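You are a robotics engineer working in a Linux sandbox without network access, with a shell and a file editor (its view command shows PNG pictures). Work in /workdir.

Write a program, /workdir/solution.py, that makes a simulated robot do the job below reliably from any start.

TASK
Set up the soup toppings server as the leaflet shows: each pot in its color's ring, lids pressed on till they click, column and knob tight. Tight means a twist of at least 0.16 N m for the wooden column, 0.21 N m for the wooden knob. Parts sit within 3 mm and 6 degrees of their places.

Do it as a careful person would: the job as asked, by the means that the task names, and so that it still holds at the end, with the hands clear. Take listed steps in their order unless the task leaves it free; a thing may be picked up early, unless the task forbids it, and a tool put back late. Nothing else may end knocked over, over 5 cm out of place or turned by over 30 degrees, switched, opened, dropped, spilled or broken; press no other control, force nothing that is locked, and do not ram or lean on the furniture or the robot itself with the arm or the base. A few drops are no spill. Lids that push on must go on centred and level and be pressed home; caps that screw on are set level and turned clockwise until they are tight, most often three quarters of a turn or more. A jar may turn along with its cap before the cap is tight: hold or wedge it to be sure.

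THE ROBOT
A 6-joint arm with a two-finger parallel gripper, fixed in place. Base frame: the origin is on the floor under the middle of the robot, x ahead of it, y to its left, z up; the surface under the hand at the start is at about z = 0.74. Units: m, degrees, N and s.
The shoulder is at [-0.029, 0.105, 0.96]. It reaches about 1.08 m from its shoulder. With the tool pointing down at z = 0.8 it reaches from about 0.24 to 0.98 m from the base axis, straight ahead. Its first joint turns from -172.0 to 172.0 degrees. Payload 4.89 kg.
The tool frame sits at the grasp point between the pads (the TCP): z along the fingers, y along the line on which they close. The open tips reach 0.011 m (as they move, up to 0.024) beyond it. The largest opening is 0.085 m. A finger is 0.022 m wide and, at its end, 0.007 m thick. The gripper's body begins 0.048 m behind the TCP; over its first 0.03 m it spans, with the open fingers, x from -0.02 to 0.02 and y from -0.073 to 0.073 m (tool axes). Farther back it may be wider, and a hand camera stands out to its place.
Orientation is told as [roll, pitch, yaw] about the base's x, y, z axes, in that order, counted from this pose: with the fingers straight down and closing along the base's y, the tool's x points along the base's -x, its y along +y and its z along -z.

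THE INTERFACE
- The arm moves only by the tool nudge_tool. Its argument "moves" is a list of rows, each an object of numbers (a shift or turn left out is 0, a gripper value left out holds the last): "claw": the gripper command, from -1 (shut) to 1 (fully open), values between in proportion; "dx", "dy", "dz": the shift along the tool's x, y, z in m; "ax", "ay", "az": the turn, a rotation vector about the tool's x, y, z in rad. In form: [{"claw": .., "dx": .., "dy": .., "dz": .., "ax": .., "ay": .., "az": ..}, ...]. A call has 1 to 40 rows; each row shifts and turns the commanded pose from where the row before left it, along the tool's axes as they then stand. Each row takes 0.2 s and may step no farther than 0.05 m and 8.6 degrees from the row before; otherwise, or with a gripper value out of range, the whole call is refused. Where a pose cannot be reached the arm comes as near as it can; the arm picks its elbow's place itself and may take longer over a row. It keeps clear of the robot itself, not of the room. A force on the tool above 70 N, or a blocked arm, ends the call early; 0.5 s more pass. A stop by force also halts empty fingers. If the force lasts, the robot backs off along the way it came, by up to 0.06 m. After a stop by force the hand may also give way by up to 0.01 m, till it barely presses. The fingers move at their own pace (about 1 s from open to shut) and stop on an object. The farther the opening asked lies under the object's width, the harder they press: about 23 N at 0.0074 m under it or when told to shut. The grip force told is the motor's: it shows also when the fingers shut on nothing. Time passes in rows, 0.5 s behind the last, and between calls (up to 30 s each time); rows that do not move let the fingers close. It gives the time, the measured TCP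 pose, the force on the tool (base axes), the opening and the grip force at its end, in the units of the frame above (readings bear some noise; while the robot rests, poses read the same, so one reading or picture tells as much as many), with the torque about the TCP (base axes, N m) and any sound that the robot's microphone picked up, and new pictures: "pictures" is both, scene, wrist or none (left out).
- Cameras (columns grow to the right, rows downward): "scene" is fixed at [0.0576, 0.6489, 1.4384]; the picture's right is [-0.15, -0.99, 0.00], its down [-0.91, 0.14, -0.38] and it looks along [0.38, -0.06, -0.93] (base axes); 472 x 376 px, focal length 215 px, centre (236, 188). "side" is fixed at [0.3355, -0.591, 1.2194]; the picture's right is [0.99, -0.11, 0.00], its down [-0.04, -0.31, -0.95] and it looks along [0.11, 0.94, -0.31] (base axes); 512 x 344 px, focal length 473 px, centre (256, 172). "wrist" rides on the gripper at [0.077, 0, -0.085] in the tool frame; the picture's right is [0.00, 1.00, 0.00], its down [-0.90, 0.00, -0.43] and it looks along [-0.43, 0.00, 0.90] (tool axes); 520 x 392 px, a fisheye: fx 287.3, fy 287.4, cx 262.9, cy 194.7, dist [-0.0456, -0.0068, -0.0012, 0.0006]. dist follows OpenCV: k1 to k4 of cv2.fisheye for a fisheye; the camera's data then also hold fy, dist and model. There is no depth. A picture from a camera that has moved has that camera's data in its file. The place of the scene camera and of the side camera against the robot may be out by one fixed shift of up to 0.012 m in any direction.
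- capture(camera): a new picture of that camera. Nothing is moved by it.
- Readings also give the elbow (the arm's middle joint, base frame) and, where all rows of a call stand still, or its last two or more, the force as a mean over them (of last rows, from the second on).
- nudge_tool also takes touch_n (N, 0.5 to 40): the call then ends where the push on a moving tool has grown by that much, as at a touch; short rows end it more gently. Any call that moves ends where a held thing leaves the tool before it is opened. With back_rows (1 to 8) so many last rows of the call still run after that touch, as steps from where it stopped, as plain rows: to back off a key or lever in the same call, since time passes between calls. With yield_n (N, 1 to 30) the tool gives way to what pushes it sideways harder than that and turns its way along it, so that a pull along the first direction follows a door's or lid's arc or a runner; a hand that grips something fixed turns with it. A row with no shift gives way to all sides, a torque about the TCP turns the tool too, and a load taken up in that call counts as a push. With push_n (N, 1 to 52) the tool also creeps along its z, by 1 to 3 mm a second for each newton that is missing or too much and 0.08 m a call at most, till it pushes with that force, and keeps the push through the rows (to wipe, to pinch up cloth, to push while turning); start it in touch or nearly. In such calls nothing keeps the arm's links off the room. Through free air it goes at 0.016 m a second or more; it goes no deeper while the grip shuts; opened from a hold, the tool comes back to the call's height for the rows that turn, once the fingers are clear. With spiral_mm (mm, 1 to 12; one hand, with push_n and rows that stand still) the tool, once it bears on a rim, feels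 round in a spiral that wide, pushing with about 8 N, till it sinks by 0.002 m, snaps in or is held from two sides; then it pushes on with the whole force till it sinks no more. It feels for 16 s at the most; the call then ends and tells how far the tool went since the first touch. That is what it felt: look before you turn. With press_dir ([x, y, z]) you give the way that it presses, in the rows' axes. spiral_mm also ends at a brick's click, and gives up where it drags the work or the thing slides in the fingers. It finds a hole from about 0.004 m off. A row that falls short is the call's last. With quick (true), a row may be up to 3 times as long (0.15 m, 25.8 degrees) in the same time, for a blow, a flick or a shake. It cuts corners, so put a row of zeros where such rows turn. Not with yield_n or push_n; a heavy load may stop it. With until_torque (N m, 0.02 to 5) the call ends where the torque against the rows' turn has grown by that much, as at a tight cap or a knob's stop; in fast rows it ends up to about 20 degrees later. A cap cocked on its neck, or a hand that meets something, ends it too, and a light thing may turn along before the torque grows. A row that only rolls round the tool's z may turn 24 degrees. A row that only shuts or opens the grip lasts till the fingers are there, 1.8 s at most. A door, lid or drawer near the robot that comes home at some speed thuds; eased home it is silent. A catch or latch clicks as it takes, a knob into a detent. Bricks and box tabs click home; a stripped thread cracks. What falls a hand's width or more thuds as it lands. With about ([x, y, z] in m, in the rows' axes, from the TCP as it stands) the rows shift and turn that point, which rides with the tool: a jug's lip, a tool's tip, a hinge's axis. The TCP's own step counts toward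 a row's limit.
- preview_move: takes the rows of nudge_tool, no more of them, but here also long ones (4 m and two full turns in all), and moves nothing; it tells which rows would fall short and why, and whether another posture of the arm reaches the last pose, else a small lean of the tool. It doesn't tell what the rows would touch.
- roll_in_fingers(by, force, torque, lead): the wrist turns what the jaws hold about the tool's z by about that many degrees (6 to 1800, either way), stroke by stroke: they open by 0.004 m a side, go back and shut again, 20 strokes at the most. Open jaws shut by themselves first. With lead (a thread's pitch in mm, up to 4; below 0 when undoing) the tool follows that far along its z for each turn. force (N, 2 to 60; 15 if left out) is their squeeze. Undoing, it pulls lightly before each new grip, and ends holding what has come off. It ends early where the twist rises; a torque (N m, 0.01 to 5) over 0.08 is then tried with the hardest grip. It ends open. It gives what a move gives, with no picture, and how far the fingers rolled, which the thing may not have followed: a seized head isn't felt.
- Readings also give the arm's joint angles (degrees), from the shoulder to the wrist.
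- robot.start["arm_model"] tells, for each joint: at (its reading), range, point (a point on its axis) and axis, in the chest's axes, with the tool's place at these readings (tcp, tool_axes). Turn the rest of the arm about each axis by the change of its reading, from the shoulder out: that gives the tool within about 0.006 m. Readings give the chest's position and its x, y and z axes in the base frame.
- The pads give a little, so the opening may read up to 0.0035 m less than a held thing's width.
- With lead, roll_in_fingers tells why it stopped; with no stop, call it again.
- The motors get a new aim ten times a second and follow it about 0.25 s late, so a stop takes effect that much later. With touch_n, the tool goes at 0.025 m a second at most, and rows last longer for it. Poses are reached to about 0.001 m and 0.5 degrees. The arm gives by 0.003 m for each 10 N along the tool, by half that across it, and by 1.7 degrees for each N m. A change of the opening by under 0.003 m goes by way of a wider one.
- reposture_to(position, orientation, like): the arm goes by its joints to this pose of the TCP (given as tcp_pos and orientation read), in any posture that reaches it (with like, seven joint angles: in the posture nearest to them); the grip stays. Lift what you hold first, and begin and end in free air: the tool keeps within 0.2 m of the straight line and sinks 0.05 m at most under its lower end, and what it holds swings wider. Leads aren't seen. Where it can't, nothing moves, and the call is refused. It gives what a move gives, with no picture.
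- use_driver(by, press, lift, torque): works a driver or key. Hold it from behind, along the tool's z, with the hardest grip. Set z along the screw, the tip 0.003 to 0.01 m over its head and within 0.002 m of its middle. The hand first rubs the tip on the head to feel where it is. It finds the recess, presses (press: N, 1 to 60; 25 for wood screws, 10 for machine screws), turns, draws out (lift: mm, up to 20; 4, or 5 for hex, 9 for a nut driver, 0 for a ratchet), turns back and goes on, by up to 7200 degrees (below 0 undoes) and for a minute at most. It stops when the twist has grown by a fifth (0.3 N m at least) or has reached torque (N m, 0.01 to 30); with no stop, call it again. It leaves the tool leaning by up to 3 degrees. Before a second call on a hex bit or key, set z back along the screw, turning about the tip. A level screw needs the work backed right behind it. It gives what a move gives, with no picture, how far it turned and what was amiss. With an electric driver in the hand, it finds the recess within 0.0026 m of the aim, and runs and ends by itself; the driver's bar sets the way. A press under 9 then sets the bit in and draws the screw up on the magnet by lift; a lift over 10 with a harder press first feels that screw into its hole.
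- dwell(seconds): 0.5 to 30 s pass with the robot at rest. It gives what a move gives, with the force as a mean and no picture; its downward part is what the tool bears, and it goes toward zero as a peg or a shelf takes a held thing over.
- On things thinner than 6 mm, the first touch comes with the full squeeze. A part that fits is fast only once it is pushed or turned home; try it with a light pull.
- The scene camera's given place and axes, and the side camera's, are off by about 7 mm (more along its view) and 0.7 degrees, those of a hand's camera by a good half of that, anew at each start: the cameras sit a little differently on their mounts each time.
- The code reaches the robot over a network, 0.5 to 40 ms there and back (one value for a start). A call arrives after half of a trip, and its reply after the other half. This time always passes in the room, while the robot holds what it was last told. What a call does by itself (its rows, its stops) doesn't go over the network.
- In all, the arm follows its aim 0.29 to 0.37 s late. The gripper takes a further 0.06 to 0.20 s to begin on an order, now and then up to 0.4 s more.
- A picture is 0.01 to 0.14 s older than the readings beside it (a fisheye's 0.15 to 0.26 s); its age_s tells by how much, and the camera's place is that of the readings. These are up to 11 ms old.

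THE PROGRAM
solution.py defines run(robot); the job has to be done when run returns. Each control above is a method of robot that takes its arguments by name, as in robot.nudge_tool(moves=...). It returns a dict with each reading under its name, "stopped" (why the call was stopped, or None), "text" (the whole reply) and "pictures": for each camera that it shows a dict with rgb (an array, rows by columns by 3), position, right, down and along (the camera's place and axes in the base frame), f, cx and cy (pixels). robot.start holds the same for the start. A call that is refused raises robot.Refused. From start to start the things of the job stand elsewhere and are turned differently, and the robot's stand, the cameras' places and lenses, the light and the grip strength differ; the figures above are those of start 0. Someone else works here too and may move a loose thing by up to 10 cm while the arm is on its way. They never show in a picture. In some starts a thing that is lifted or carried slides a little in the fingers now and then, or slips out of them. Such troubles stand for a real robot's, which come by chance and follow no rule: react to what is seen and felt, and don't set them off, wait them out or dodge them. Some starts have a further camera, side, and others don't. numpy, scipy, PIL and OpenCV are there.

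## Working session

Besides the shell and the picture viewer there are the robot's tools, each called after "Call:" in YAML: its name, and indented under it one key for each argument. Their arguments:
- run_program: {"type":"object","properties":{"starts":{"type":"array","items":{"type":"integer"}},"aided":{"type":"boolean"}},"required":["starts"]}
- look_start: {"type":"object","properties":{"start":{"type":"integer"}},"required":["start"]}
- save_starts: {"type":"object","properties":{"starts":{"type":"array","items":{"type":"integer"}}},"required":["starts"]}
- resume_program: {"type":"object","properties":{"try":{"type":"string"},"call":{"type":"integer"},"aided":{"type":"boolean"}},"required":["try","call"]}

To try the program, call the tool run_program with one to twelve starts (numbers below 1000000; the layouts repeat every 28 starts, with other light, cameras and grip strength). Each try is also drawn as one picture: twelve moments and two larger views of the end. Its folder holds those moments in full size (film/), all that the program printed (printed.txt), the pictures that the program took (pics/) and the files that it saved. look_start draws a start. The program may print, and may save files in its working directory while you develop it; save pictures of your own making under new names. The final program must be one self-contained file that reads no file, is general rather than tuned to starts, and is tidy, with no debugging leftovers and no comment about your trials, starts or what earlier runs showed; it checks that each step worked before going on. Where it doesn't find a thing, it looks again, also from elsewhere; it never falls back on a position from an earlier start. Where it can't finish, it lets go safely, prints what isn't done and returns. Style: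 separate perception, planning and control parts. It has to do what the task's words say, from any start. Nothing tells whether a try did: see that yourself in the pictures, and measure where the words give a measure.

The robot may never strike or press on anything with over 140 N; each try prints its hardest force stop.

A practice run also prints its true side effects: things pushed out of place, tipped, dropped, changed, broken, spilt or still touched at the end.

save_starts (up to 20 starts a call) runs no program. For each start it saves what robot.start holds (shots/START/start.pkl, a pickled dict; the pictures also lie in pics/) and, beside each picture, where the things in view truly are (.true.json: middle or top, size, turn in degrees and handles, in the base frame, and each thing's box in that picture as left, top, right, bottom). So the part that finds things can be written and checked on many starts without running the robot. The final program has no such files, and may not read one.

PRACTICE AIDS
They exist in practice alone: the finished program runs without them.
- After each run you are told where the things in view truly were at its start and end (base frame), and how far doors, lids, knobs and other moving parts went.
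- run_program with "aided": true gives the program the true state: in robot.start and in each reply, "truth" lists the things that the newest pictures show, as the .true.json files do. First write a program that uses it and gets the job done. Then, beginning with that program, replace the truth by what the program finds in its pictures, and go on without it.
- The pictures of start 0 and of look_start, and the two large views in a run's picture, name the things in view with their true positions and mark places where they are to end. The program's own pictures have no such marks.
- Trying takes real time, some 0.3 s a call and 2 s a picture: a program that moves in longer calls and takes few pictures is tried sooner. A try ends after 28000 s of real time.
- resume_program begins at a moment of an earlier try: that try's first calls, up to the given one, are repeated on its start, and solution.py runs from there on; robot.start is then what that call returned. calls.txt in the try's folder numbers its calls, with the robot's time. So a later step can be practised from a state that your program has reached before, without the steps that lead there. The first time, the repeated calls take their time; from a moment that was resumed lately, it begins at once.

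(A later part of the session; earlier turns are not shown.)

```bash
cd /workdir; sed -n 331,640p src/e_find.py; cat src/f_fallen.py
```

```text
    return [(shape, pose) for shape, pose in solids if flat_distance(place_of(pose), part.middle) < reach + shape.radius]


def fit_options(part, others):
    return dict(others=neighbours(part, others), contrast=LOOKS[part.kind].contrast,
                spacing=0.002 if part.shape.radius > 0.02 else 0.0012)


def blurs_for(part, views, reach=0.004):
    """Blurs, in pixels, for a fit that starts up to reach away."""
    widest = max(reach * view.focal[0] / np.linalg.norm(view.eye - part.middle) for view in views)
    return np.geomspace(np.clip(widest, 3.0, 9.0), 0.8, 5 if widest > 5 else 4)


def measure_standing(part, views, others, level_enough):
    options, blurs = fit_options(part, others), blurs_for(part, views)
    top = shift(z=part.shape.height)
    straighten = swing(part.pose[:3, 2], -UP if part.upside_down else UP)
    upright = frame(place_of(part.pose @ top), straighten @ part.pose[:3, :3]) @ inverse(top)
    levels = [fit_edges(part.body, moved(upright, dz * UP), views, (0.004, 0.004, 0.004, 0, 0, 0), blurs, **options)
              for dz in (-BOARD / 2, BOARD / 2)]
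    level, match = max(((p, edge_score(part.body, p, views, **options)) for p in levels), key=lambda item: item[1])
    best = level, match
    if LOOKS[part.kind].may_lean and 0.15 < match < level_enough:
        leaning = [level @ top @ turn("z", a) @ turn("x", 14) @ turn("z", -a) @ inverse(top) for a in range(0, 360, 45)]
        leaning = [fit_edges(part.body, p, views, (0.008, 0.008, 0.005, 8, 8, 0), blurs[:2], **options) for p in leaning]
        for start in sorted(leaning, key=lambda p: -edge_score(part.body, p, views, **options))[:2] + [part.pose]:
            pose = fit_edges(part.body, start, views, (0.008, 0.008, 0.005, 10, 10, 0), blurs[1:], **options)
            score = edge_score(part.body, pose, views, **options)
            if 5 < lean_of(pose) < 30 and score > max(best[1], match + 0.02):
                best = pose, score
    return best


def measure_lying(part, views, others):
    options, blurs = fit_options(part, others), blurs_for(part, views)
    yaws = range(0, 360, 20) if part.shape.stubby else (0, -5, 5, 180)
    starts = [frame(part.middle) @ turn("z", yaw) @ frame(-part.middle) @ part.pose for yaw in yaws]
    starts = [slide_search(part.body, pose, views, 0.008, step=0.002, blur=2.0, **options) for pose in starts]
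    starts.sort(key=lambda pose: -edge_score(part.body, pose, views, blur=2.0, **options))
    poses = [fit_edges(part.body, pose, views, (0.008, 0.008, 0.006, 10, 10, 15), blurs, **options)
             for pose in starts[:4]]
    poses = [along(place_of(pose), pose[:3, 2]) for pose in poses]
    return max(((pose, edge_score(part.body, pose, views, **options)) for pose in poses), key=lambda fit: fit[1])


def measure_perched(part, views, others):
    options, blurs = fit_options(part, others), blurs_for(part, views)
    pose = fit_edges(part.body, part.pose, views, (0.008, 0.008, 0.008, 12, 12, 12), blurs, **options)
    pose = along(place_of(pose), pose[:3, 2])
    return pose, edge_score(part.body, pose, views, **options)


ROUGH = 0.04    # toppings look rougher than this, plain plastic does not


def roughness(pose, views, others):
    """How uneven the pot's top looks; ROUGH where the views do not show it."""
    ticks = np.arange(-0.012, 0.0121, 0.003)
    points = apply(pose, [(x, y, SHAPES["pot"].height - 0.002) for x in ticks for y in ticks])
    found = []
    for view in views:
        hidden = any(shape.hides(apply(inverse(where), points), apply(inverse(where), view.eye)).any()
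                     for shape, where in others)
        if unit(view.eye - points[0]) @ pose[:3, 2] > 0.35 and view.shows(points).all() and not hidden:
            levels = np.log(view.sample(view.project(points)).mean(axis=1) + 20).reshape(len(ticks), -1)
            found.append(np.mean([np.abs(np.diff(levels, 2, axis=axis)).mean() for axis in (0, 1)]))
    return np.mean(found) if found else ROUGH


def is_at_rest(part, scene, without):
    """Whether the part, as measured, touches the table, a board or a known thing, and overlaps nothing."""
    def gaps(rise):
        return scene.distance(apply(raised(part.pose, rise), part.shape.skin(0.003)), without)

    height = part.lowest - scene.table
    return (height > -0.007 and (height < BOARD + 0.007 or gaps(0).min() < 0.005)
            and min(np.mean(gaps(rise) == 0) for rise in (0, 0.003)) < 0.08)


def measure(part, views, scene, without, level_enough=1.0):
    """The part fitted to the views from its present pose; no lean is tried if it matches that well when level.

    without is the scene's own record of the part, if it has one.
    """
    others, fits = scene.solids(without), []
    either_way = part.perched or (part.strayed and LOOKS[part.kind].may_flip and not part.lying)
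    for start in (part.pose, part.pose @ part.shape.overturned)[:1 + either_way]:
        guess = dataclasses.replace(part, pose=start, views=views)
        if part.perched:
            guess.pose, guess.match = measure_perched(guess, views, others)
        elif part.lying:
            guess.pose, guess.match = measure_lying(guess, views, others)
        else:
            guess.pose, guess.match = measure_standing(guess, views, others, level_enough)
        fits.append(guess)
    best = max(fits, key=lambda fit: fit.match + 0.02 * fit.pose[2, 2] + 0.2 * is_at_rest(fit, scene, without))
    if part.strayed and part.kind == "pot":
        # Toppings show at a pot's open end, while its bottom is plain.
        ends = best.pose, best.pose @ part.shape.overturned
        best.pose = max(ends, key=lambda pose: roughness(pose, views, neighbours(part, others)))
    return best


def pot_side(pose, view, heights, others):
    """The colours of a pot's wall every two degrees round it, and how squarely the view shows them."""
    points = apply(pose, np.array([circle(0.0252, height, 180) for height in heights]))
    facing = np.sum(unit(view.eye - points) * (circle(1.0, 0, 180) @ pose[:3, :3].T), axis=2)
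    weight = ramp(facing, 0.15, 0.8) * view.shows(points)
    for shape, where in others:
        back = inverse(where)
        weight[weight > 0] *= ~shape.hides(apply(back, points[weight > 0]), apply(back, view.eye))
    return view.sample(view.project(points)), weight.min(axis=0) / np.linalg.norm(view.eye - place_of(pose))


def pot_tints(part, others):
    """How well the pot's wall matches each colour."""
    total, count = np.zeros(len(HUES)), 1e-6
    for view in part.views:
        rgb, weight = pot_side(part.pose, view, (0.008, 0.011, 0.039, 0.042), neighbours(part, others))
        total += [np.sum(tint(rgb, colour).mean(axis=0) * weight) for colour in HUES]
        count += weight.sum()
    return dict(zip(HUES, total / count))


def read_label(part, views, others):
    """The pot's pose turned so that the label lies on its -y, and whether the views settle that."""
    total, weight = np.zeros(180), np.zeros(180)
    for view in views:
        pose = fit_edges(part.body, part.pose, [view], (0.001, 0.001, 0, 0, 0, 0), (1.5, 0.8), **fit_options(part, others))
        rgb, w = pot_side(pose, view, (0.020, 0.023, 0.026, 0.029, 0.038, 0.041), neighbours(part, others))
        band, wall = chroma(rgb[:4].mean(axis=0)), chroma(rgb[4:].mean(axis=0))
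        paper = ramp(np.linalg.norm(band - wall, axis=1) / np.maximum(np.linalg.norm(wall, axis=1), 0.3), 0.25, 0.7)
        total, weight = total + paper * w ** 2, weight + w ** 2
    yaws = np.arange(0, 360, 0.5)
    label = ramp(np.abs(wrap(np.arange(0, 360, 2) - yaws[:, None] + 90)), LABEL_ARC / 2 + 3, LABEL_ARC / 2 - 3)
    misfit = np.sum(weight * (label - total / np.maximum(weight, 1e-9)) ** 2, axis=1)
    yaw = np.degrees(np.angle(np.sum(np.exp(1j * np.radians(yaws) - (misfit - misfit.min()) / 0.5))))
    margin = misfit[np.abs(wrap(yaws - yaw)) > 9].min() - misfit.min()
    return part.pose @ turn("z", yaw), float(margin)


def is_credible(part, scene, without=None):
    """Whether the part, as measured, matches the pictures, rests on the table or a board, and overlaps nothing."""
    axis = apply(part.pose, np.linspace(0.1, 0.9, 4)[:, None] * part.shape.height * UP)
    gap = min(shape.distance(apply(inverse(pose), axis)).min() for shape, pose in scene.solids(without))
    return (part.match >= LOOKS[part.kind].match and -0.007 < part.lowest - scene.table < BOARD + 0.007
            and gap > 0.5 * part.shape.outline[1, 0])


def candidates(kind, views, plan, scene, count, lying, without=None):
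    """One after the other, credible parts of this kind, standing or lying, where no known thing is."""
    others, spot = scene.solids(without), spot_lying if lying else spot_standing
    allowed = free_cells(kind, views, plan, scene, without)
    for pose in spot(kind, [view.masked(others) for view in views], plan, scene.table, allowed, count):
        part = Part(kind, pose, in_holder=kind == "spoon" and not lying, strayed=without is not None)
        shown = best_views(part, views)
        if len(shown) > 1:
            part = measure(part, shown, scene, without, LOOKS[kind].match + 0.08)
            if is_credible(part, scene, without):
                part.pose = moved(part.pose, max(scene.table - part.lowest, 0) * UP)
                yield part


def distinct(parts):
    """The parts, best match first, without those that lie where a better one does."""
    parts = sorted(parts, key=lambda part: -part.match)
    return [part for i, part in enumerate(parts)
            if all(flat_distance(part.middle, other.middle) > part.shape.radius + 0.01 for other in parts[:i])]


def detect(kind, views, plan, scene, count):
    """Up to count more parts of this kind, best first; those that stand are sought first."""
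    found = []
    for lying in (False, True)[:1 + bool(LOOKS[kind].lying)]:
        for part in candidates(kind, views, plan, scene, count + (3 if lying else 10), lying):
            found = distinct(found + [part])
            if len(found) >= count and found[count - 1].match > LOOKS[kind].match + 0.05:
                return found[:count]
    return found[:count]


def whereabouts(part, views, plan, scene):
    """The part as it may now stand or lie, the likeliest guess first."""
    found = [guess for lying in (False, True)[:1 + bool(LOOKS[part.kind].lying)]
             for guess in candidates(part.kind, views, plan, scene, 4 if lying else 6, lying, part)]
    return [guess for guess in distinct(found)
            if part.kind != "pot" or pot_tints(guess, scene.solids(part))[part.colour] > 0.05]


def name_colours(scene):
    """Gives each loose pot one of the colours that are left, so that they match best as a whole."""
    pots = scene.loose("pot")
    taken = [pot.colour for pot in scene.all_of("pot") if pot.placed]
    left = [colour for colour in HUES if colour not in taken]
    tints = [pot_tints(pot, scene.solids(pot)) for pot in pots]
    costs = np.array([[-np.log(tint_of[colour] + 0.01) for colour in left] for tint_of in tints]).reshape(len(pots), len(left))
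    for row, column in zip(*linear_sum_assignment(costs)):
        pots[row].colour = left[column]


BOWL_MATCH = 0.38    # the least share of a bowl's outline that must lie on edges


def read_bowl(part, views, play):
    """The spoon's pose, turned about its handle and shifted by up to play to fit its bowl, and how well that fits."""
    ticks = np.linspace(-play, play, 1 + 2 * min(round(play / 0.0003), 9))
    shifts = np.array([(x, y, 0) for x in ticks for y in ticks if np.hypot(x, y) <= play + 1e-6])
    views = [view for view in views if view.shows(apply(part.pose, BOWL.centre), 30)]

    def support(pose):
        total = np.zeros(len(shifts))
        for view in views:
            points, tangents, _ = BOWL.edges(apply(inverse(pose), view.eye), 0.00195)
            probe = EdgeProbe(view, apply(pose, points), tangents @ pose[:3, :3].T, 4 + round(4000 * play), 6.0)
            total += probe.support(shifts @ probe.gain.T, 1.0) / len(points) / len(views)
        return total

    poses = [part.pose @ turn("z", yaw) for yaw in range(0, 360, 2)]
    scores = np.array([support(pose) for pose in poses])
    best = np.argmax(sum(np.roll(scores.max(axis=1), k) for k in range(-2, 3)))
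    return moved(poses[best], shifts[np.argmax(scores[best])]), float(scores[best].max())


def measure_fallen_spoon(spoon, views, scene):
    """The pose of a spoon that does not stand, fitted to its handle and its bowl, and how well the bowl fits."""
    body, options = body_of(spoon.shape) + body_of(BOWL), fit_options(spoon, scene.solids(spoon))
    pose, match = read_bowl(spoon, views, play=0.004)
    pose = fit_edges(body, pose, views, (0.002, 0.002, 0.003, 4, 4, 4), (2, 1.2, 0.8),
                     prior=spoon.pose @ turn("z", yaw_of(inverse(spoon.pose) @ pose)), **options)
    middle, axis = apply(pose, spoon.shape.height / 2 * UP), pose[:3, 2]
    afloat = wrap(middle[2] - scene.table - spoon.shape.outline[1, 0], BOARD)
    # Shiny metal tells its slant badly, but its height tells whether it lies flat.
    if lean_of(pose) > 84 and abs(afloat) < 0.0024 and middle[2] < scene.table + 2 * BOARD:
        flat = frame(middle - afloat * UP, swing(axis, axis * (1, 1, 0)) @ pose[:3, :3])
        pose = fit_edges(body, flat @ shift(z=-spoon.shape.height / 2), views, (0.002, 0.002, 0, 0, 0, 3),
                         (2, 1.2, 0.8), **options)
    level = along(place_of(pose), pose[:3, 2])
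    return level @ turn("z", round(yaw_of(inverse(level) @ pose), -1)), match


def match_of(part, views, others):
    return edge_score(part.body, part.pose, views, **fit_options(part, others))


def examine(part, views, scene):
    """The part as close views show it, at or near its known place; None if the last view does not show it there."""
    others = scene.solids(part)
    options = fit_options(part, others)
    pose = slide_search(part.body, part.pose, views, 0.012, step=0.0015, blur=2.0, **options)
    earlier = part.views[:3] if flat_distance(place_of(pose), place_of(part.pose)) < 0.004 else []
    seen = measure(dataclasses.replace(part, pose=pose), views + earlier, scene, part)
    for level in (scene.table, scene.table + BOARD):
        if lean_of(seen.pose) < 1 and abs(seen.lowest - level) < 0.003:
            rested = moved(seen.pose, (level - seen.lowest) * UP)
            seen.pose = fit_edges(part.body, rested, views, (0.002, 0.002, 0, 0, 0, 0), (2.0, 1.2, 0.8), **options)
    seen.match = match_of(seen, views[-1:], others)
    seen.pose = moved(seen.pose, max(scene.table - seen.lowest, 0) * UP)
    return seen if seen.match > 0.85 * LOOKS[part.kind].match else None


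def measure_hold(part, hold, view):
    """The held part's pose in the tool frame; it may have slid down between the pads, or swung round them."""
    views, options = [view.from_tool()], fit_options(part, [])
    down = -view.tool[2, :3] * (1, 0, 1)
    pinch = shift(z=fingertip_reach(view.opening) - 0.008)

    def swung(pivot, sag=0.0):
        return pinch @ turn("x", sag) @ turn("y", pivot) @ inverse(pinch) @ hold

    def best_fit(starts, spread, blurs=(3, 1.8, 1.0, 0.8)):
        poses = [fit_edges(part.body, start, views, spread, blurs, **options) for start in starts]
        return max(((pose, edge_score(part.body, pose, views, **options)) for pose in poses), key=lambda fit: fit[1])

    if part.kind == "dish":
        # It is held by its wall alone, so it may also sag and slide outward.
        starts = [swung(pivot, sag) for pivot in (0, -10, 10) for sag in (0, -6, 6, -12, 12)]
        pose, match = best_fit(starts, (0.004, 0.004, 0.004, 5, 5, 5), (6, 4, 2.5, 1.5, 1.0, 0.8))
        change = place_of(pose) - place_of(hold)
        print("HOLDS", round(match, 2), np.round(change * 1000, 1))
        if match < 0.35:
            return hold
        return pose if np.linalg.norm(change) > 0.0035 else moved(hold, change / 2)
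    unmoved, match = best_fit([hold], (0.0003, 0.0003, 0.0002, 0.3, 0.3, 0))
    starts = [moved(swung(pivot), slid * down)
              for pivot in (0, -6, 6, -12, 12, -20, 20) for slid in np.arange(0, 0.025, 0.002)]
    starts.sort(key=lambda pose: -edge_score(part.body, pose, views, blur=2.5, **options))
    pose, other_match = best_fit(starts[:6], (0.0003, 0.0003, 0.0005, 0.3, 1.0, 0))
    print("HOLDS", round(match, 2), round(other_match, 2), np.round(place_of(unmoved) - place_of(hold), 4) * 1000, np.round(place_of(pose) - place_of(hold), 4) * 1000, round(angle_between(pose[:3, 2], hold[:3, 2]), 1))
    if other_match > match + 0.08:
        return pose
    return moved(hold, 0.5 * (place_of(unmoved) - place_of(hold)) * (1, 0, 0))


def measure_seated(part, seat, views, others, rise=0.002):
    """The part's pose as the views show it at its seat, and how well it matches."""
    seated = dataclasses.replace(part, pose=seat)
    pose = fit_edges(part.body, seat, views, (0.002, 0.002, rise, 0, 0, 0), blurs_for(seated, views, 0.003),
                     **fit_options(seated, others))
    return pose, match_of(dataclasses.replace(part, pose=pose), views, others)


# ======================================================================================
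# Perception: a part that has come down on or against other things
# ======================================================================================

class Landing:
    """A grid over the place where a part may have come down."""

    CELL = 0.003
    HALF = 0.18
    DEPTH = 0.2

    def __init__(self, centre, table):
        self.corner = np.r_[centre[:2] - self.HALF, table]
        self.size = (np.array([2 * self.HALF, 2 * self.HALF, self.DEPTH]) / self.CELL).astype(int)

    def cells_of(self, points):
        return np.round((points - self.corner) / self.CELL).astype(int)

    def relief(self, solids, border):
        """The height of the solids, or else of the table, over each cell and over a border of more cells."""
        heights = np.full(self.size[:2] + 2 * border, self.corner[2] + BOARD / 2, np.float32)
        points = np.concatenate([apply(pose, shape.skin(self.CELL / 2)) for shape, pose in solids])
        cells = self.cells_of(points)[:, :2] + border
        inside = ((cells >= 0) & (cells < heights.shape)).all(axis=1)
        np.maximum.at(heights, tuple(cells[inside].T), points[inside, 2])
        return heights

    def rests(self, shape, solids):
        """The poses in which the shape can rest: turned a little any way, its middle would lie higher.

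        They come as pairs: a stance with its middle at the origin, and the places for that middle.
        """
        border = int(np.hypot(shape.radius, shape.height / 2) / self.CELL) + 2
        heights, (rows, cols) = self.relief(solids, border), self.size[:2]
        step = 10 if shape.stubby else 6
        stances = np.array([[turn("z", yaw) @ turn("y", tilt) @ shift(z=-shape.height / 2)
                             for yaw in range(0, 360, step)] for tilt in range(0, 181, step)])
        levels = np.zeros(stances.shape[:2] + (rows, cols), np.float32)
        for index in np.ndindex(stances.shape[:2]):
            points = apply(stances[index], shape.skin(self.CELL))
            points = points[np.argsort(points[:, 2])]
            cells = np.trunc(points[:, :2] / self.CELL).astype(int) + border
            for k in np.unique(cells @ (2 * border, 1), return_index=True)[1]:
                i, j = cells[k]
                np.maximum(levels[index], heights[i:i + rows, j:j + cols] - np.float32(points[k, 2]), out=levels[index])
        lowest = minimum_filter(levels, (3, 3, 1, 1), mode=("nearest", "wrap", "nearest", "nearest"))
        resting = levels < lowest + 0.0007
        resting[[0, -1], 1:] = False
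        for index in np.ndindex(stances.shape[:2]):
            xy = self.corner[:2] + np.argwhere(resting[index]) * self.CELL
            yield stances[index], np.c_[xy, levels[index][resting[index]]]

    def volume(self, views, images):
        """For each cell of the space over the grid, the mean of the images' values in the views that show it."""
        points = self.corner + np.indices(self.size).transpose(1, 2, 3, 0) * self.CELL
        total = count = 0
        for view, image in zip(views, images):
            values, seen = np.moveaxis(view.sample(view.project(points), np.dstack([image, view.free])), -1, 0)
            total, count = total + values * seen, count + seen
        return total / (count + 0.5)

    def mean_at(self, volume, points):
        return volume[tuple(np.moveaxis(np.clip(self.cells_of(points), 0, self.size - 1), -1, 0))].mean(axis=-1)


def evenly(values, count):
    return values[np.linspace(0, len(values) - 1, count).astype(int)]


@functools.cache
def outlines(shape):
    """The shape's visible edge points and tangents, as seen from its +x side, every ten degrees from above to below."""
    found = []
    for angle in range(0, 181, 10):
        eye = shape.height / 2 * UP + 0.3 * turn("y", angle)[:3, 2]
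        points, tangents, outward = shape.edges(eye, 0.002)
        shown = ~shape.hides(points + 0.0005 * outward, eye)
        found.append((evenly(points[shown], 32), evenly(tangents[shown], 32)))
    return np.array(found)


def strange_edges(view, solids):
    """The picture's edge directions, blurred, without the edges of the known solids."""
    strange = view.free.copy()
    for x, y in np.round(view.project(visible_edges(solids, np.eye(4), view, spacing=0.001)[0])).astype(int):
        cv2.circle(strange, (x, y), 2, 0, -1)
    return cv2.GaussianBlur(edge_directions(np.log(view.image + 30), 0.03) * strange[..., None], (0, 0), 1.5)


def outline_votes(shape, middles, axes, view, edges):
    """For each place and axis of the shape, how much of its outline runs along the edges."""
    rays = unit(view.eye - middles)
    cosine = np.sum(rays * axes, axis=1)
    toward = unit(rays - cosine[:, None] * axes)
    turned = np.stack([toward, np.cross(axes, toward), axes], axis=1)
    seen = outlines(shape)[np.round(np.degrees(np.arccos(np.clip(cosine, -1, 1))) / 10).astype(int)]
    points = middles[:, None] + (seen[:, 0] - shape.height / 2 * UP) @ turned
    pixels = view.project(points)
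    x, y = np.moveaxis(unit(view.project(points + 1e-4 * seen[:, 1] @ turned) - pixels), -1, 0)
    straight, diagonal = np.moveaxis(view.sample(pixels, edges), -1, 0)
    return np.mean(straight * (y * y - x * x) - diagonal * 2 * x * y, axis=1)


def spot_fallen(part, views, centre, scene, count):
    """Rough poses in which the part can rest near the centre, and which suit the pictures; best first."""
    shape, others, landing = part.shape, scene.solids(part), Landing(centre, scene.table)
    colours = [tint(view.image, part.colour) if part.colour else LOOKS[part.kind].surface(view) for view in views]
    volume, skin = landing.volume(views, np.float32(colours)), evenly(shape.skin(landing.CELL), 23)
    rows = []
    for stance, middles in landing.rests(shape, others):
        colour = landing.mean_at(volume, middles[:, None] + apply(stance, skin))
        rows.append(np.c_[middles, np.tile(stance[:3, 2], (len(middles), 1)), colour][colour > 0.1])
    rows = np.concatenate(rows)
    rows = rows[np.argsort(-rows[:, 6])[:200000]]
    middles, axes, score = rows[:, :3], rows[:, 3:6], np.zeros(len(rows))
    for view in views:
        edges = strange_edges(view, others)
        for first in range(0, len(rows), 5000):
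            some = slice(first, first + 5000)
            score[some] += outline_votes(FLAT_SPOON if part.kind == "spoon" else shape, middles[some], axes[some], view, edges) * rows[some, 6]
    poses = []
    while len(poses) < count and score.max(initial=0) > 0:
        best = np.argmax(score)
        poses.append(along(middles[best], axes[best]) @ shift(z=-shape.height / 2))
        score[(np.linalg.norm(middles - middles[best], axis=1) < 0.01) & (axes @ axes[best] > 0.9)] = 0
    return poses


def perches(part, views, centre, scene):
    """The part as it may rest on or against the known things near the centre, the likeliest guess first."""
    found = []
    for pose in spot_fallen(part, views, centre, scene, 12):
        guess = Part(part.kind, pose, part.colour, strayed=True, perched=True)
        guess = measure(guess, best_views(guess, views, 6), scene, part)
        print("PERCH", np.round(apply(pose, part.shape.height / 2 * UP), 3), round(tilt_of(pose)), np.round(guess.middle, 3), round(tilt_of(guess.pose)), round(guess.match, 2), is_at_rest(guess, scene, part))
        if guess.match > 0.85 * LOOKS[part.kind].match and is_at_rest(guess, scene, part):
            found.append(guess)
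    return distinct(found)
```

```bash
cd /workdir; cat src/g_kinematics.py src/h_planner.py
```

```text
# ======================================================================================
# Planning: reach
# ======================================================================================

POINTING_DOWN = frame(axes=np.diag([-1.0, 1.0, -1.0]))


def tool_pose(position, yaw, pitch=0.0, roll=0.0):
    """A tool pose that points down, then leans about its own y (pitch) and x (roll).

    With pitch 0 the hand camera stands behind the TCP and looks along the yaw.
    """
    return frame(position) @ turn("z", yaw) @ POINTING_DOWN @ turn("y", pitch) @ turn("x", roll)


class Kinematics:
    """The arm's build, taken from the robot's own model. The methods take one pose or an array of them."""

    def __init__(self, start):
        model = start["arm_model"]
        chest = frame(start["chest position"], np.array(start["chest axes"]).T)
        points, axes = apply(chest, model["point"]), np.array(model["axis"]) @ chest[:3, :3].T
        across = axes[1]
        self.origin = np.r_[points[0, :2], points[1, 2]]
        self.length = sum(np.linalg.norm(np.cross(points[b] - points[a], across)) for a, b in ((1, 3), (3, 4)))
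        self.offset = (points[5] - self.origin) @ across
        self.side = (points[5] - points[4]) @ across
        self.link = abs((points[6] - points[5]) @ axes[5])
        self.hand = (apply(chest, model["tcp"]) - points[5]) @ axes[6]
        self.roll_limit = min(np.abs(model["range"][6])) - 8

    def wrist(self, poses):
        """The wrist's three joints, from the hand back to the forearm."""
        z = poses[..., :3, 2]
        centre = poses[..., :3, 3] - self.hand * z
        x, y, _ = np.moveaxis(centre - self.origin, -1, 0)
        pan = np.arctan2(y, x) - np.arcsin(self.offset / np.maximum(np.hypot(x, y), abs(self.offset)))
        across = np.stack([-np.sin(pan), np.cos(pan), 0 * pan], axis=-1)
        middle = centre - self.link * unit(np.cross(z, across))
        return centre, middle, middle - self.side * across

    def roll(self, poses):
        """The last joint's angle."""
        centre, middle, _ = self.wrist(poses)
        x, y = (np.sum(poses[..., :3, i] * (centre - middle), axis=-1) for i in (0, 1))
        return np.degrees(np.arctan2(y, -x))

    def spare(self, poses):
        """How far the arm is from being stretched out or folded."""
        span = np.sqrt(np.sum((self.wrist(poses)[2] - self.origin) ** 2, axis=-1) - (self.offset - self.side) ** 2)
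        return np.minimum(self.length - span, span - 0.2)

    def reaches(self, poses, spare=0.012):
        return (self.spare(poses) >= spare) & (np.abs(self.roll(poses)) <= self.roll_limit)

    def drawn_in(self, pose, by=0.0):
        """The pose drawn toward the robot by so much, and then in or out till it is within reach; the roll stays."""
        inward = unit((self.origin - place_of(pose)) * (1, 1, 0))
        poses = (moved(pose, (by + extra / 100) * inward) for extra in sorted(range(-20, 30), key=abs))
        near = next((p for p in poses if self.spare(p) >= 0.012), pose)
        return near @ turn("z", wrap(self.roll(pose) - self.roll(near)))

    def line(self, a, b, step, twist):
        """The poses from a to b in even steps, with the wrist rolling the way that its joint allows."""
        span, rolls = place_of(b) - place_of(a), (self.roll(a), self.roll(b))
        lean = Rotation.from_matrix(swing(a[:3, 2], b[:3, 2])).as_rotvec()
        count = int(np.ceil(max(np.linalg.norm(span) / step, 1)))
        count = max(count, int(np.hypot(rolls[1] - rolls[0], np.degrees(np.linalg.norm(lean))) / twist))
        while True:
            shares = np.linspace(0, 1, count + 1)[:, None]
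            poses = np.tile(a, (count + 1, 1, 1))
            poses[:, :3, 3] += shares * span
            poses[:, :3, :3] = Rotation.from_rotvec(shares * lean).as_matrix() @ a[:3, :3]
            missing = np.radians(np.linspace(*rolls, count + 1) - self.roll(poses))
            poses[:, :3, :3] = poses[:, :3, :3] @ Rotation.from_rotvec(missing[:, None] * UP).as_matrix()
            turns = Rotation.from_matrix(poses[:, :3, :3])
            if np.degrees((turns[:-1].inv() * turns[1:]).magnitude().max()) <= twist:
                return poses
            count += 1


# ======================================================================================
# Planning: grips, view points and routes
# ======================================================================================

FULL_OPENING = 0.085
PAD_WIDTH = 0.022
WRIST_RADIUS = 0.065
HAND_CAMERA = np.array([0.077, 0.0, -0.085])
CLEAR_SIGHT = unit([-0.30, 0.0, 0.95])      # the hand camera's line of sight that the fingers hide least
STANDOFF = 0.07                             # a grip is approached, and left, from this far along the tool
LIFT = 0.035                                # a part is first lifted straight up by this much
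HOVER = 0.025                               # and is looked at this far over where it goes in
DRAG = 0.06                                 # a part that is hemmed in is drawn this far into the open
PITCHES = np.array([0, 8, -8, 16, -16, 24, -24, 32, -32, 40, -40, 50, -50])
LYING_PITCHES = np.array([32, -32, 40, -40, 48, -48, 56, -56, 64, -64, 72, -72, 80])
YAWS = np.arange(0, 360, 10)
TURNS = np.array([turn("z", yaw) for yaw in YAWS])


@dataclasses.dataclass
class Handling:
    """How a kind of part is held and set in its place."""
    width: float          # between the pads
    tips: float           # the fingertips' height over the part's foot
    entry: float          # how far over its seat the part meets its ring, rim, stud or socket
    play: float = 0.001   # how far off the middle it still goes in
    thread: float = 0.0   # how far over its seat its thread stops it
    tight: float = 0.0    # the twist (N m) at which it is tight
    spare: tuple = (0.014, 0.007)   # by how much the fingers may be wider than the part on their way to it

    @property
    def release(self):
        return self.width + 0.007


HANDLING = {
    "pot": Handling(0.050, 0.027, 0.010),
    "lid": Handling(0.0586, 0.0015, 0.0078),
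    "column": Handling(0.024, 0.076, 0.010, thread=0.004, tight=0.16),
    "dish": Handling(0.005, 0.0105, 0.016, spare=(0.011,)),
    "knob": Handling(0.028, 0.025, 0.012, thread=0.007, tight=0.21),
    "spoon": Handling(0.009, 0.058, 0.028, play=0.0022, spare=(0.023,)),
}


@dataclasses.dataclass
class Grip:
    tool: np.ndarray      # the tool's pose in the part's frame
    opening: float        # on the way to the part
    turn: np.ndarray      # how the part will be turned on its seat
    cost: float


def side_grip(kind, pitch, tips, lying=False):
    """The tool's pose in the part's frame with the pads on both sides of the part, leaning by pitch from its axis."""
    width, side = HANDLING[kind].width, np.sign(pitch)
    back = shift(z=-fingertip_reach(width))
    if lying:
        # The pads' lower corner reaches past the part's axis, but not down to the table.
        past = min(width / 2 - 0.0015, 0.008)
        return tool_pose((-side * past, 0, tips + 0.006), 0, pitch) @ shift(-side * PAD_WIDTH / 2) @ back
    if kind == "spoon":
        return tool_pose(tips * UP, 0, pitch) @ back
    # Leaning pads meet a broad part near their lower corner.
    tips += 0.004 * abs(np.sin(np.radians(pitch)))
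    return tool_pose(tips * UP, 0, pitch) @ shift(side * 0.007 * min(abs(pitch) / 15, 1)) @ back


def grip_table(takes, leaves):
    """Each style of grip at every yaw: the tool's poses in the part's frame and in the frame of its next place."""
    return TURNS @ np.array(takes)[:, None], TURNS @ np.array(leaves)[:, None]


@functools.cache
def standing_grips(kind, lying=False):
    """Grips that take the part as it stands or lies, and stand it upright."""
    handling = HANDLING[kind]
    if kind == "dish":
        wall = shift(0, -0.038, handling.tips) @ POINTING_DOWN @ turn("x", -38)
        styles = [wall @ turn("z", flip) @ shift(z=-fingertip_reach(handling.width)) for flip in (0, 180)]
    else:
        styles = [side_grip(kind, pitch, handling.tips, lying) for pitch in (LYING_PITCHES if lying else PITCHES)]
    return grip_table(styles, styles)


@functools.cache
def overturning_grips(kind):
    """Grips that take an upside-down part low at its side, and set it on its edge past its tipping point
    or, if it is not flat, on its side."""
    shape, takes, leaves = SHAPES[kind], [], []
    tips = max(shape.height - HANDLING[kind].tips - 0.012, 0.0015)
    overturn = 110 if shape.height < shape.radius else 90
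    for pitch in (54, 60, 66, 72):
        take, leave = shape.overturned @ side_grip(kind, pitch, tips), tool_pose((0, 0, 0), 0, pitch - overturn)
        hull = apply(leave @ inverse(take), shape.hull)
        takes.append(take)
        leaves.append(moved(leave, (shape.radius, 0, 0) - hull[np.argmin(hull[:, 2])]))
    return grip_table(takes, leaves)


@functools.cache
def laying_grips(kind):
    """Grips that take a long, lying part from above anywhere along its shaft, and lay it down again."""
    shape = SHAPES[kind]
    takes = [side_grip(kind, 90, tips, lying=True) @ turn("z", flip)
             for tips in np.arange(0.014, shape.outline[2, 1], 0.012) for flip in (0, 180)]
    laid = shift(z=HANDLING[kind].width / 2) @ lying_stance(shape, 0) @ turn("z", 180)
    return grip_table(takes, laid @ takes)


def grips_for(part, purpose):
    """The grips with which to "seat" the part on the server, or to "stand" or "lay" it on a clearing; or None."""
    if part.upside_down:
        return overturning_grips(part.kind) if purpose == "stand" and part.kind != "dish" else None
    if purpose == "lay":
        return laying_grips(part.kind) if part.lying and not part.shape.stubby else None
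    if part.kind == "spoon" and 60 < lean_of(part.pose) < 89.5:
        return None    # its slant is not known well enough to hit a socket
    if purpose == "seat" and HANDLING[part.kind].tight:
        return None if part.lying else [poses[:1] for poses in standing_grips(part.kind)]
    return standing_grips(part.kind, part.lying)


@functools.cache
def hand_spheres(opening):
    """Spheres (x, y, z, radius) in the tool frame that outline the hand."""
    half, tip = opening / 2, fingertip_reach(opening)
    finger = [(x, half + y, tip - z, 0.0) for x in (-0.011, -0.004, 0.004, 0.011)
              for y, z in ((0, 0), (0.007, 0), (0.014, 0.007), (0.014, 0.017), (0.015, 0.027), (0, 0.013), (0, 0.026))]
    knuckle = np.array([0, half + 0.0165, tip - 0.042, 0.0135])
    top = np.array([0, 0.0495 + 0.07 * opening, -0.065 - 0.3 * opening, 0.0135])
    finger += list(np.linspace(knuckle, top, 6)) + [(0, 0.4 * half + 0.008, -0.048, 0.019), (0, 0.035, -0.08, 0.028)]
    body = [(0, 0, -0.075, 0.028), (0, 0, -0.115, 0.043), (0, 0, -0.155, 0.048), (0, 0, -0.2, 0.055),
            (0.082, 0, -0.098, 0.024), (0.055, 0, -0.117, 0.022), (-0.042, 0, -0.097, 0.02), (-0.042, 0, -0.115, 0.02)]
    return np.concatenate([finger, np.array(finger) * (1, -1, 1, 1), body])


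@functools.cache
def fingertip_touches():
    """Tool poses, upright or leaning, at which the lowest edge of the shut fingertips lies at the origin."""
    poses = []
    for pitch, roll in ((0, 0), (20, 0), (-20, 0), (40, 0), (-40, 0), (0, 20), (0, -20), (0, 35), (0, -35)):
        pose = tool_pose((0, 0, 0), 0, pitch, roll)
        hand = apply(pose, hand_spheres(0)[:, :3])
        poses.append(moved(pose, -hand[hand[:, 2] < hand[:, 2].min() + 0.001].mean(axis=0)))
    return (TURNS[::2] @ np.array(poses)[:, None]).reshape(-1, 4, 4)


class Planner:
    """Chooses tool poses and ways that the arm reaches and that keep clear of the scene."""

    MARGIN = 0.015
    OVER_LOOSE_THINGS = 0.045

    def __init__(self, kinematics, scene):
        self.kinematics, self.scene = kinematics, scene

    def clearance(self, poses, opening, part=None, hold=None, floor=0.0):
        """For each pose, how near the hand comes to anything but the part; with hold, the part is in the hand."""
        poses = np.asarray(poses)
        spheres = hand_spheres(round(opening, 3))
        if hold is not None:
            spheres = np.r_[spheres, np.c_[apply(hold, part.shape.hull), np.zeros(len(part.shape.hull))]]
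        wrist = self.kinematics.wrist(poses)
        forearm = [wrist[2] + length * unit((self.kinematics.origin - wrist[2]) * (1, 1, 0)) for length in (0.08, 0.16)]
        hand = spheres[:, :3] @ poses[:, :3, :3].transpose(0, 2, 1) + poses[:, None, :3, 3]
        points = np.concatenate([hand, np.stack([*wrist, *forearm], axis=1)], axis=1)
        radii = np.r_[spheres[:, 3], [WRIST_RADIUS] * 5]
        height = (points[..., 2] - radii - np.where(radii > 0, BOARD, 0)).min(axis=1) - self.scene.table - floor
        # The table's height is known well, so the fingertips may come much nearer to it.
        gap = height if floor else height * 10
        gap = np.minimum(gap, (self.scene.leaflet_distance(points) - radii).min(axis=1))
        low_wrist = wrist[0][:, 2] < self.scene.table + 0.25
        for shape, where in self.scene.solids(part):
            reach = np.where(low_wrist, 0.45, 0.2) + shape.radius + shape.height
            near = np.linalg.norm(poses[:, :3, 3] - place_of(where), axis=1) < reach
            distances = shape.distance(apply(inverse(where), points[near])) - radii
            gap[near] = np.minimum(gap[near], distances.min(axis=1, initial=np.inf))
        return gap

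    def is_free(self, pose, opening):
        return self.kinematics.reaches(pose) and self.clearance([pose], opening, floor=0.03)[0] > self.MARGIN

    def _costs(self, tools, usable, part, openings, rise):
        """The cost of each tool pose at the part, with the way along the tool and straight up by rise."""
        tools, costs = tools.reshape(-1, 4, 4), np.full(usable.size, np.inf)
        ways = np.array([tools @ shift(z=-back) for back in (0, 0.012, 0.03, STANDOFF)])
        lifts = np.array([raised(tools, height) for height in (0, rise / 2, rise)])
        chosen = usable.ravel() & self.kinematics.reaches(np.r_[ways, lifts]).all(axis=0)
        if chosen.any():
            gaps = [self.clearance(poses[:, chosen].reshape(-1, 4, 4), opening, part).reshape(len(poses), -1)
                    for poses, opening in zip((ways, lifts), openings)]
            gap = np.concatenate(gaps).min(axis=0)
            lean = np.degrees(np.arccos(np.clip(-tools[chosen, 2, 2], -1, 1)))
            costs[chosen] = np.where(gap > 0.001, 8 * np.clip(1 - gap / 0.011, 0, 1) ** 2 + (lean / 20) ** 2, np.inf)
        return costs.reshape(usable.shape)

    def _pick_costs(self, part, tools):
        """The cost of taking the part with each of these grips, for each opening of the fingers."""
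        handling, picks = HANDLING[part.kind], part.pose @ tools
        usable = np.ones(tools.shape[:2], bool)
        if part.kind == "spoon":
            # Steep fingers must have the bowl flat between them.
            usable = (np.abs(tools[..., 2, 2]) < 0.87) | (YAWS % 180 == 0)
        if part.lying:
            hand = hand_spheres(round(handling.width + handling.spare[-1], 3))
            usable &= (picks[..., 2, :3] @ hand[:, :3].T).min(axis=-1) + picks[..., 2, 3] > part.lowest
        costs = [self._costs(picks, usable, part, (handling.width + spare, handling.width), LIFT) + 1.5 * i
                 for i, spare in enumerate(handling.spare)]
        return np.array(costs) + (12 * np.abs(picks[..., 2, 1]) if part.kind != "dish" else 0)

    def choose_grip(self, part, seat, present, shunned=(), purpose="seat"):
        """The best grip that takes the part from where it is to the seat; None if there is none.

        shunned are the tool poses at which the fingers have failed to close on it.
        """
        handling, grips, on_server = HANDLING[part.kind], grips_for(part, purpose), purpose == "seat"
        if grips is None:
            return None
        tools, leaves = grips
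        picks, places, options = part.pose @ tools, seat @ leaves, self._pick_costs(part, tools)
        pick = options.min(axis=0) + np.abs(self.kinematics.roll(picks) - self.kinematics.roll(present)) / 300
        tips = (0, 0, fingertip_reach(handling.width), 1)
        for tool in shunned:
            near = np.linalg.norm((picks - tool) @ tips, axis=-1) < 0.02
            pick += 20 * (near & (np.abs(picks[..., :3, 1] @ tool[:3, 1]) > 0.85))
        place = self._costs(places, np.ones(pick.shape, bool), part, (handling.release, handling.width),
                            handling.entry + HOVER)
        if purpose == "lay":
            # It is to lie so that it can be stood up from there.
            laid = [dataclasses.replace(part, pose=pose) for pose in places[0] @ inverse(tools[0, 0])]
            place += [min(self._pick_costs(p, standing_grips(part.kind, True)[0]).min(), 50) for p in laid]
        if on_server and handling.tight:
            place += (self.kinematics.roll(places) + self.kinematics.roll_limit) / 100
        turned = YAWS[None, :] - YAWS[:, None]
        total = pick[:, :, None] + place[:, None, :]
        total += np.abs(self.kinematics.roll(picks)[:, :, None] - self.kinematics.roll(places)[:, None, :]) / 300
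        if on_server and part.kind == "pot":
            total += 2.5 * (turned != 0)
        if on_server and part.kind == "spoon":
            total += 3 * (turned != 0) + 7 * (turned % 180 != 0)
        style, i, j = np.unravel_index(np.argmin(total), total.shape)
        if not np.isfinite(total[style, i, j]):
            return None
        opening = handling.width + handling.spare[np.argmin(options[:, style, i])]
        return Grip(tools[style, i], opening, leaves[style, j] @ inverse(tools[style, i]), float(total[style, i, j]))

    def choose_turn(self, part, hold, place):
        """How the held part is best turned to be stood on the place; None if the hand cannot get there."""
        handling = HANDLING[part.kind]
        tools = (place @ TURNS @ inverse(hold))[None]
        costs = self._costs(tools, np.ones((1, len(YAWS)), bool), part, (handling.release, handling.width), HOVER)[0]
        return TURNS[np.argmin(costs)] if np.isfinite(costs).any() else None

    def choose_drag(self, part, futile):
        """A tool pose with the shut fingertips on the part's middle, and the way along which they can draw it
        into the open; or None. futile are the ways that have not moved it."""
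        skin, shares = apply(part.pose, part.shape.skin(0.004)), np.linspace(0, 1, 5)
        top = skin[np.linalg.norm((skin - part.middle)[:, :2], axis=1) < 0.01, 2].max(initial=part.lowest)
        tools = shift(*part.middle[:2], top + 0.002) @ fingertip_touches()

        def cost(way):
            gaps = self.scene.distance(skin + shares[:, None, None] * way, part)
            far = abs(flat_distance(part.middle + way, self.kinematics.origin) - 0.58)
            tried = sum(angle_between(way, other) < 50 for other in futile)
            return 300 * np.mean(gaps == 0) - 300 * np.minimum(gaps.min(axis=1), 0.04).mean() + 30 * far + 20 * tried

        options = []
        for way in sorted((DRAG * heading(yaw) for yaw in YAWS[::2]), key=cost)[:4]:
            costs = [self._costs(frame(share * way) @ tools, np.ones(len(tools), bool), part, (0, 0), LIFT)
                     for share in shares[::2]]
            costs = np.max(costs, axis=0) + np.abs(self.kinematics.roll(tools)) / 300
            options.append((costs.min() + cost(way), tools[np.argmin(costs)], way))
        best, tool, way = min(options, key=lambda option: option[0])
        return (tool, way) if np.isfinite(best) else None

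    def roll_room(self, part, tool, angle):
        """By how much of the angle the hand can roll round the part from this pose, with its fingers open."""
        steps = np.linspace(0, angle, int(abs(angle) / 5) + 2)
        poses = np.array([tool @ turn("z", step) for step in steps])
        fine = np.abs(self.kinematics.roll(tool) + steps) <= self.kinematics.roll_limit
        fine &= self.clearance(poses, HANDLING[part.kind].release, part) > 0.002
        return float(steps[max(np.cumprod(fine).sum() - 1, 0)])

    def choose_stroke(self, part, angle):
        """An upright tool pose on the part from which the hand rolls by as much of the angle as it can."""
        tools = part.pose @ standing_grips(part.kind)[0][0]
        tools = tools[self.kinematics.reaches(tools)]
        rooms = np.abs([self.roll_room(part, tool, angle) for tool in tools])
        gaps = self.clearance(tools, HANDLING[part.kind].release, part)
        return tools[np.argmax(rooms + 500 * np.minimum(gaps, 0.01))]

    def choose_clearing(self, part, purpose="stand"):
        """A free, level place within easy reach where a part can be set down; a spoon stands in an empty holder."""
        def room(pose):
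            return min(flat_distance(place_of(pose), place_of(where)) - shape.radius
                       for shape, where in self.scene.solids(part) if where is not pose)

        def merit(pose):
            return min(room(pose), 0.12) - 0.3 * abs(flat_distance(place_of(pose), self.kinematics.origin) - 0.58)

        places = self.scene.holders if (part.kind, purpose) == ("spoon", "stand") else self.scene.clearings
        size = part.shape.height / 2 if purpose == "lay" else part.shape.radius
        return max((pose for pose in places if room(pose) > size + 0.004), key=merit,
                   default=shift(*part.middle[:2], part.lowest))

    def viewpoint(self, point, yaw, distance, opening, pitch=0.0, roll=0.0):
        """A free tool pose from which the camera sees the point, as much like the wish as can be; or None."""
        changes = itertools.product((0, -15, 15, -30, 30, -50, 50), (0, -15, 15, -30), (0, 0.04, 0.08, 0.14))
        for aside, lean, farther in sorted(changes, key=lambda c: abs(c[0]) / 15 + abs(c[1]) / 10 + c[2] / 0.03):
            tool = tool_pose((0, 0, 0), yaw + aside, pitch + lean, roll)
            tool = moved(tool, point - apply(tool, HAND_CAMERA + (distance + farther) * CLEAR_SIGHT))
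            if self.is_free(tool, opening):
                return tool
        return None

    def beside(self, tool, opening, present):
        """A free pose for a second look at what lies under the tool; or None."""
        poses = [tool @ shift(x, y, -back) for x, y in ((0, 0.07), (0, -0.07), (-0.05, 0), (0.06, 0))
                 for back in (0.04, 0.08)]
        poses[:4] = sorted(poses[:4], key=lambda pose: round(flat_distance(place_of(pose), place_of(present)), 1))
        return next((pose for pose in poses if self.is_free(pose, opening)), None)

    def route(self, start, goal, opening, part=None, hold=None):
        """The corners of a clear way from start to goal, no higher than it must be; None if there is none."""
        kinematics = self.kinematics

        def least(a, b, floor=0.0):
            poses = kinematics.line(a, b, 0.012, 8.0)
            if (kinematics.spare(poses[1:-1]) < 0.004).any():
                return -np.inf
            return self.clearance(poses, opening, part, hold, floor).min()

        ends = np.minimum(self.clearance([start, goal], opening, part, hold), self.MARGIN) - 0.002
        if flat_distance(place_of(start), place_of(goal)) < 0.1 and least(start, goal) >= ends.min():
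            return [goal]
        if least(start, goal, self.OVER_LOOSE_THINGS) >= 2 * self.MARGIN:
            return [goal]
        heights = max(start[2, 3], goal[2, 3]) + np.arange(0, 0.36, 0.02)
        for needed, height in itertools.product((ends, np.minimum(ends, 0.002)), heights):
            first, last = (kinematics.drawn_in(raised(pose, height - pose[2, 3])) for pose in (start, goal))
            if least(start, first) < needed[0] or least(last, goal) < needed[1]:
                continue
            line = kinematics.line(first, last, 0.012, 8.0)
            for bend in (0, 0.12, -0.12):
                corners = [first, kinematics.drawn_in(line[len(line) // 2], bend), last] if bend else [first, last]
                if all(least(a, b, self.OVER_LOOSE_THINGS) >= self.MARGIN for a, b in zip(corners, corners[1:])):
                    return corners + [goal]
        return None
```

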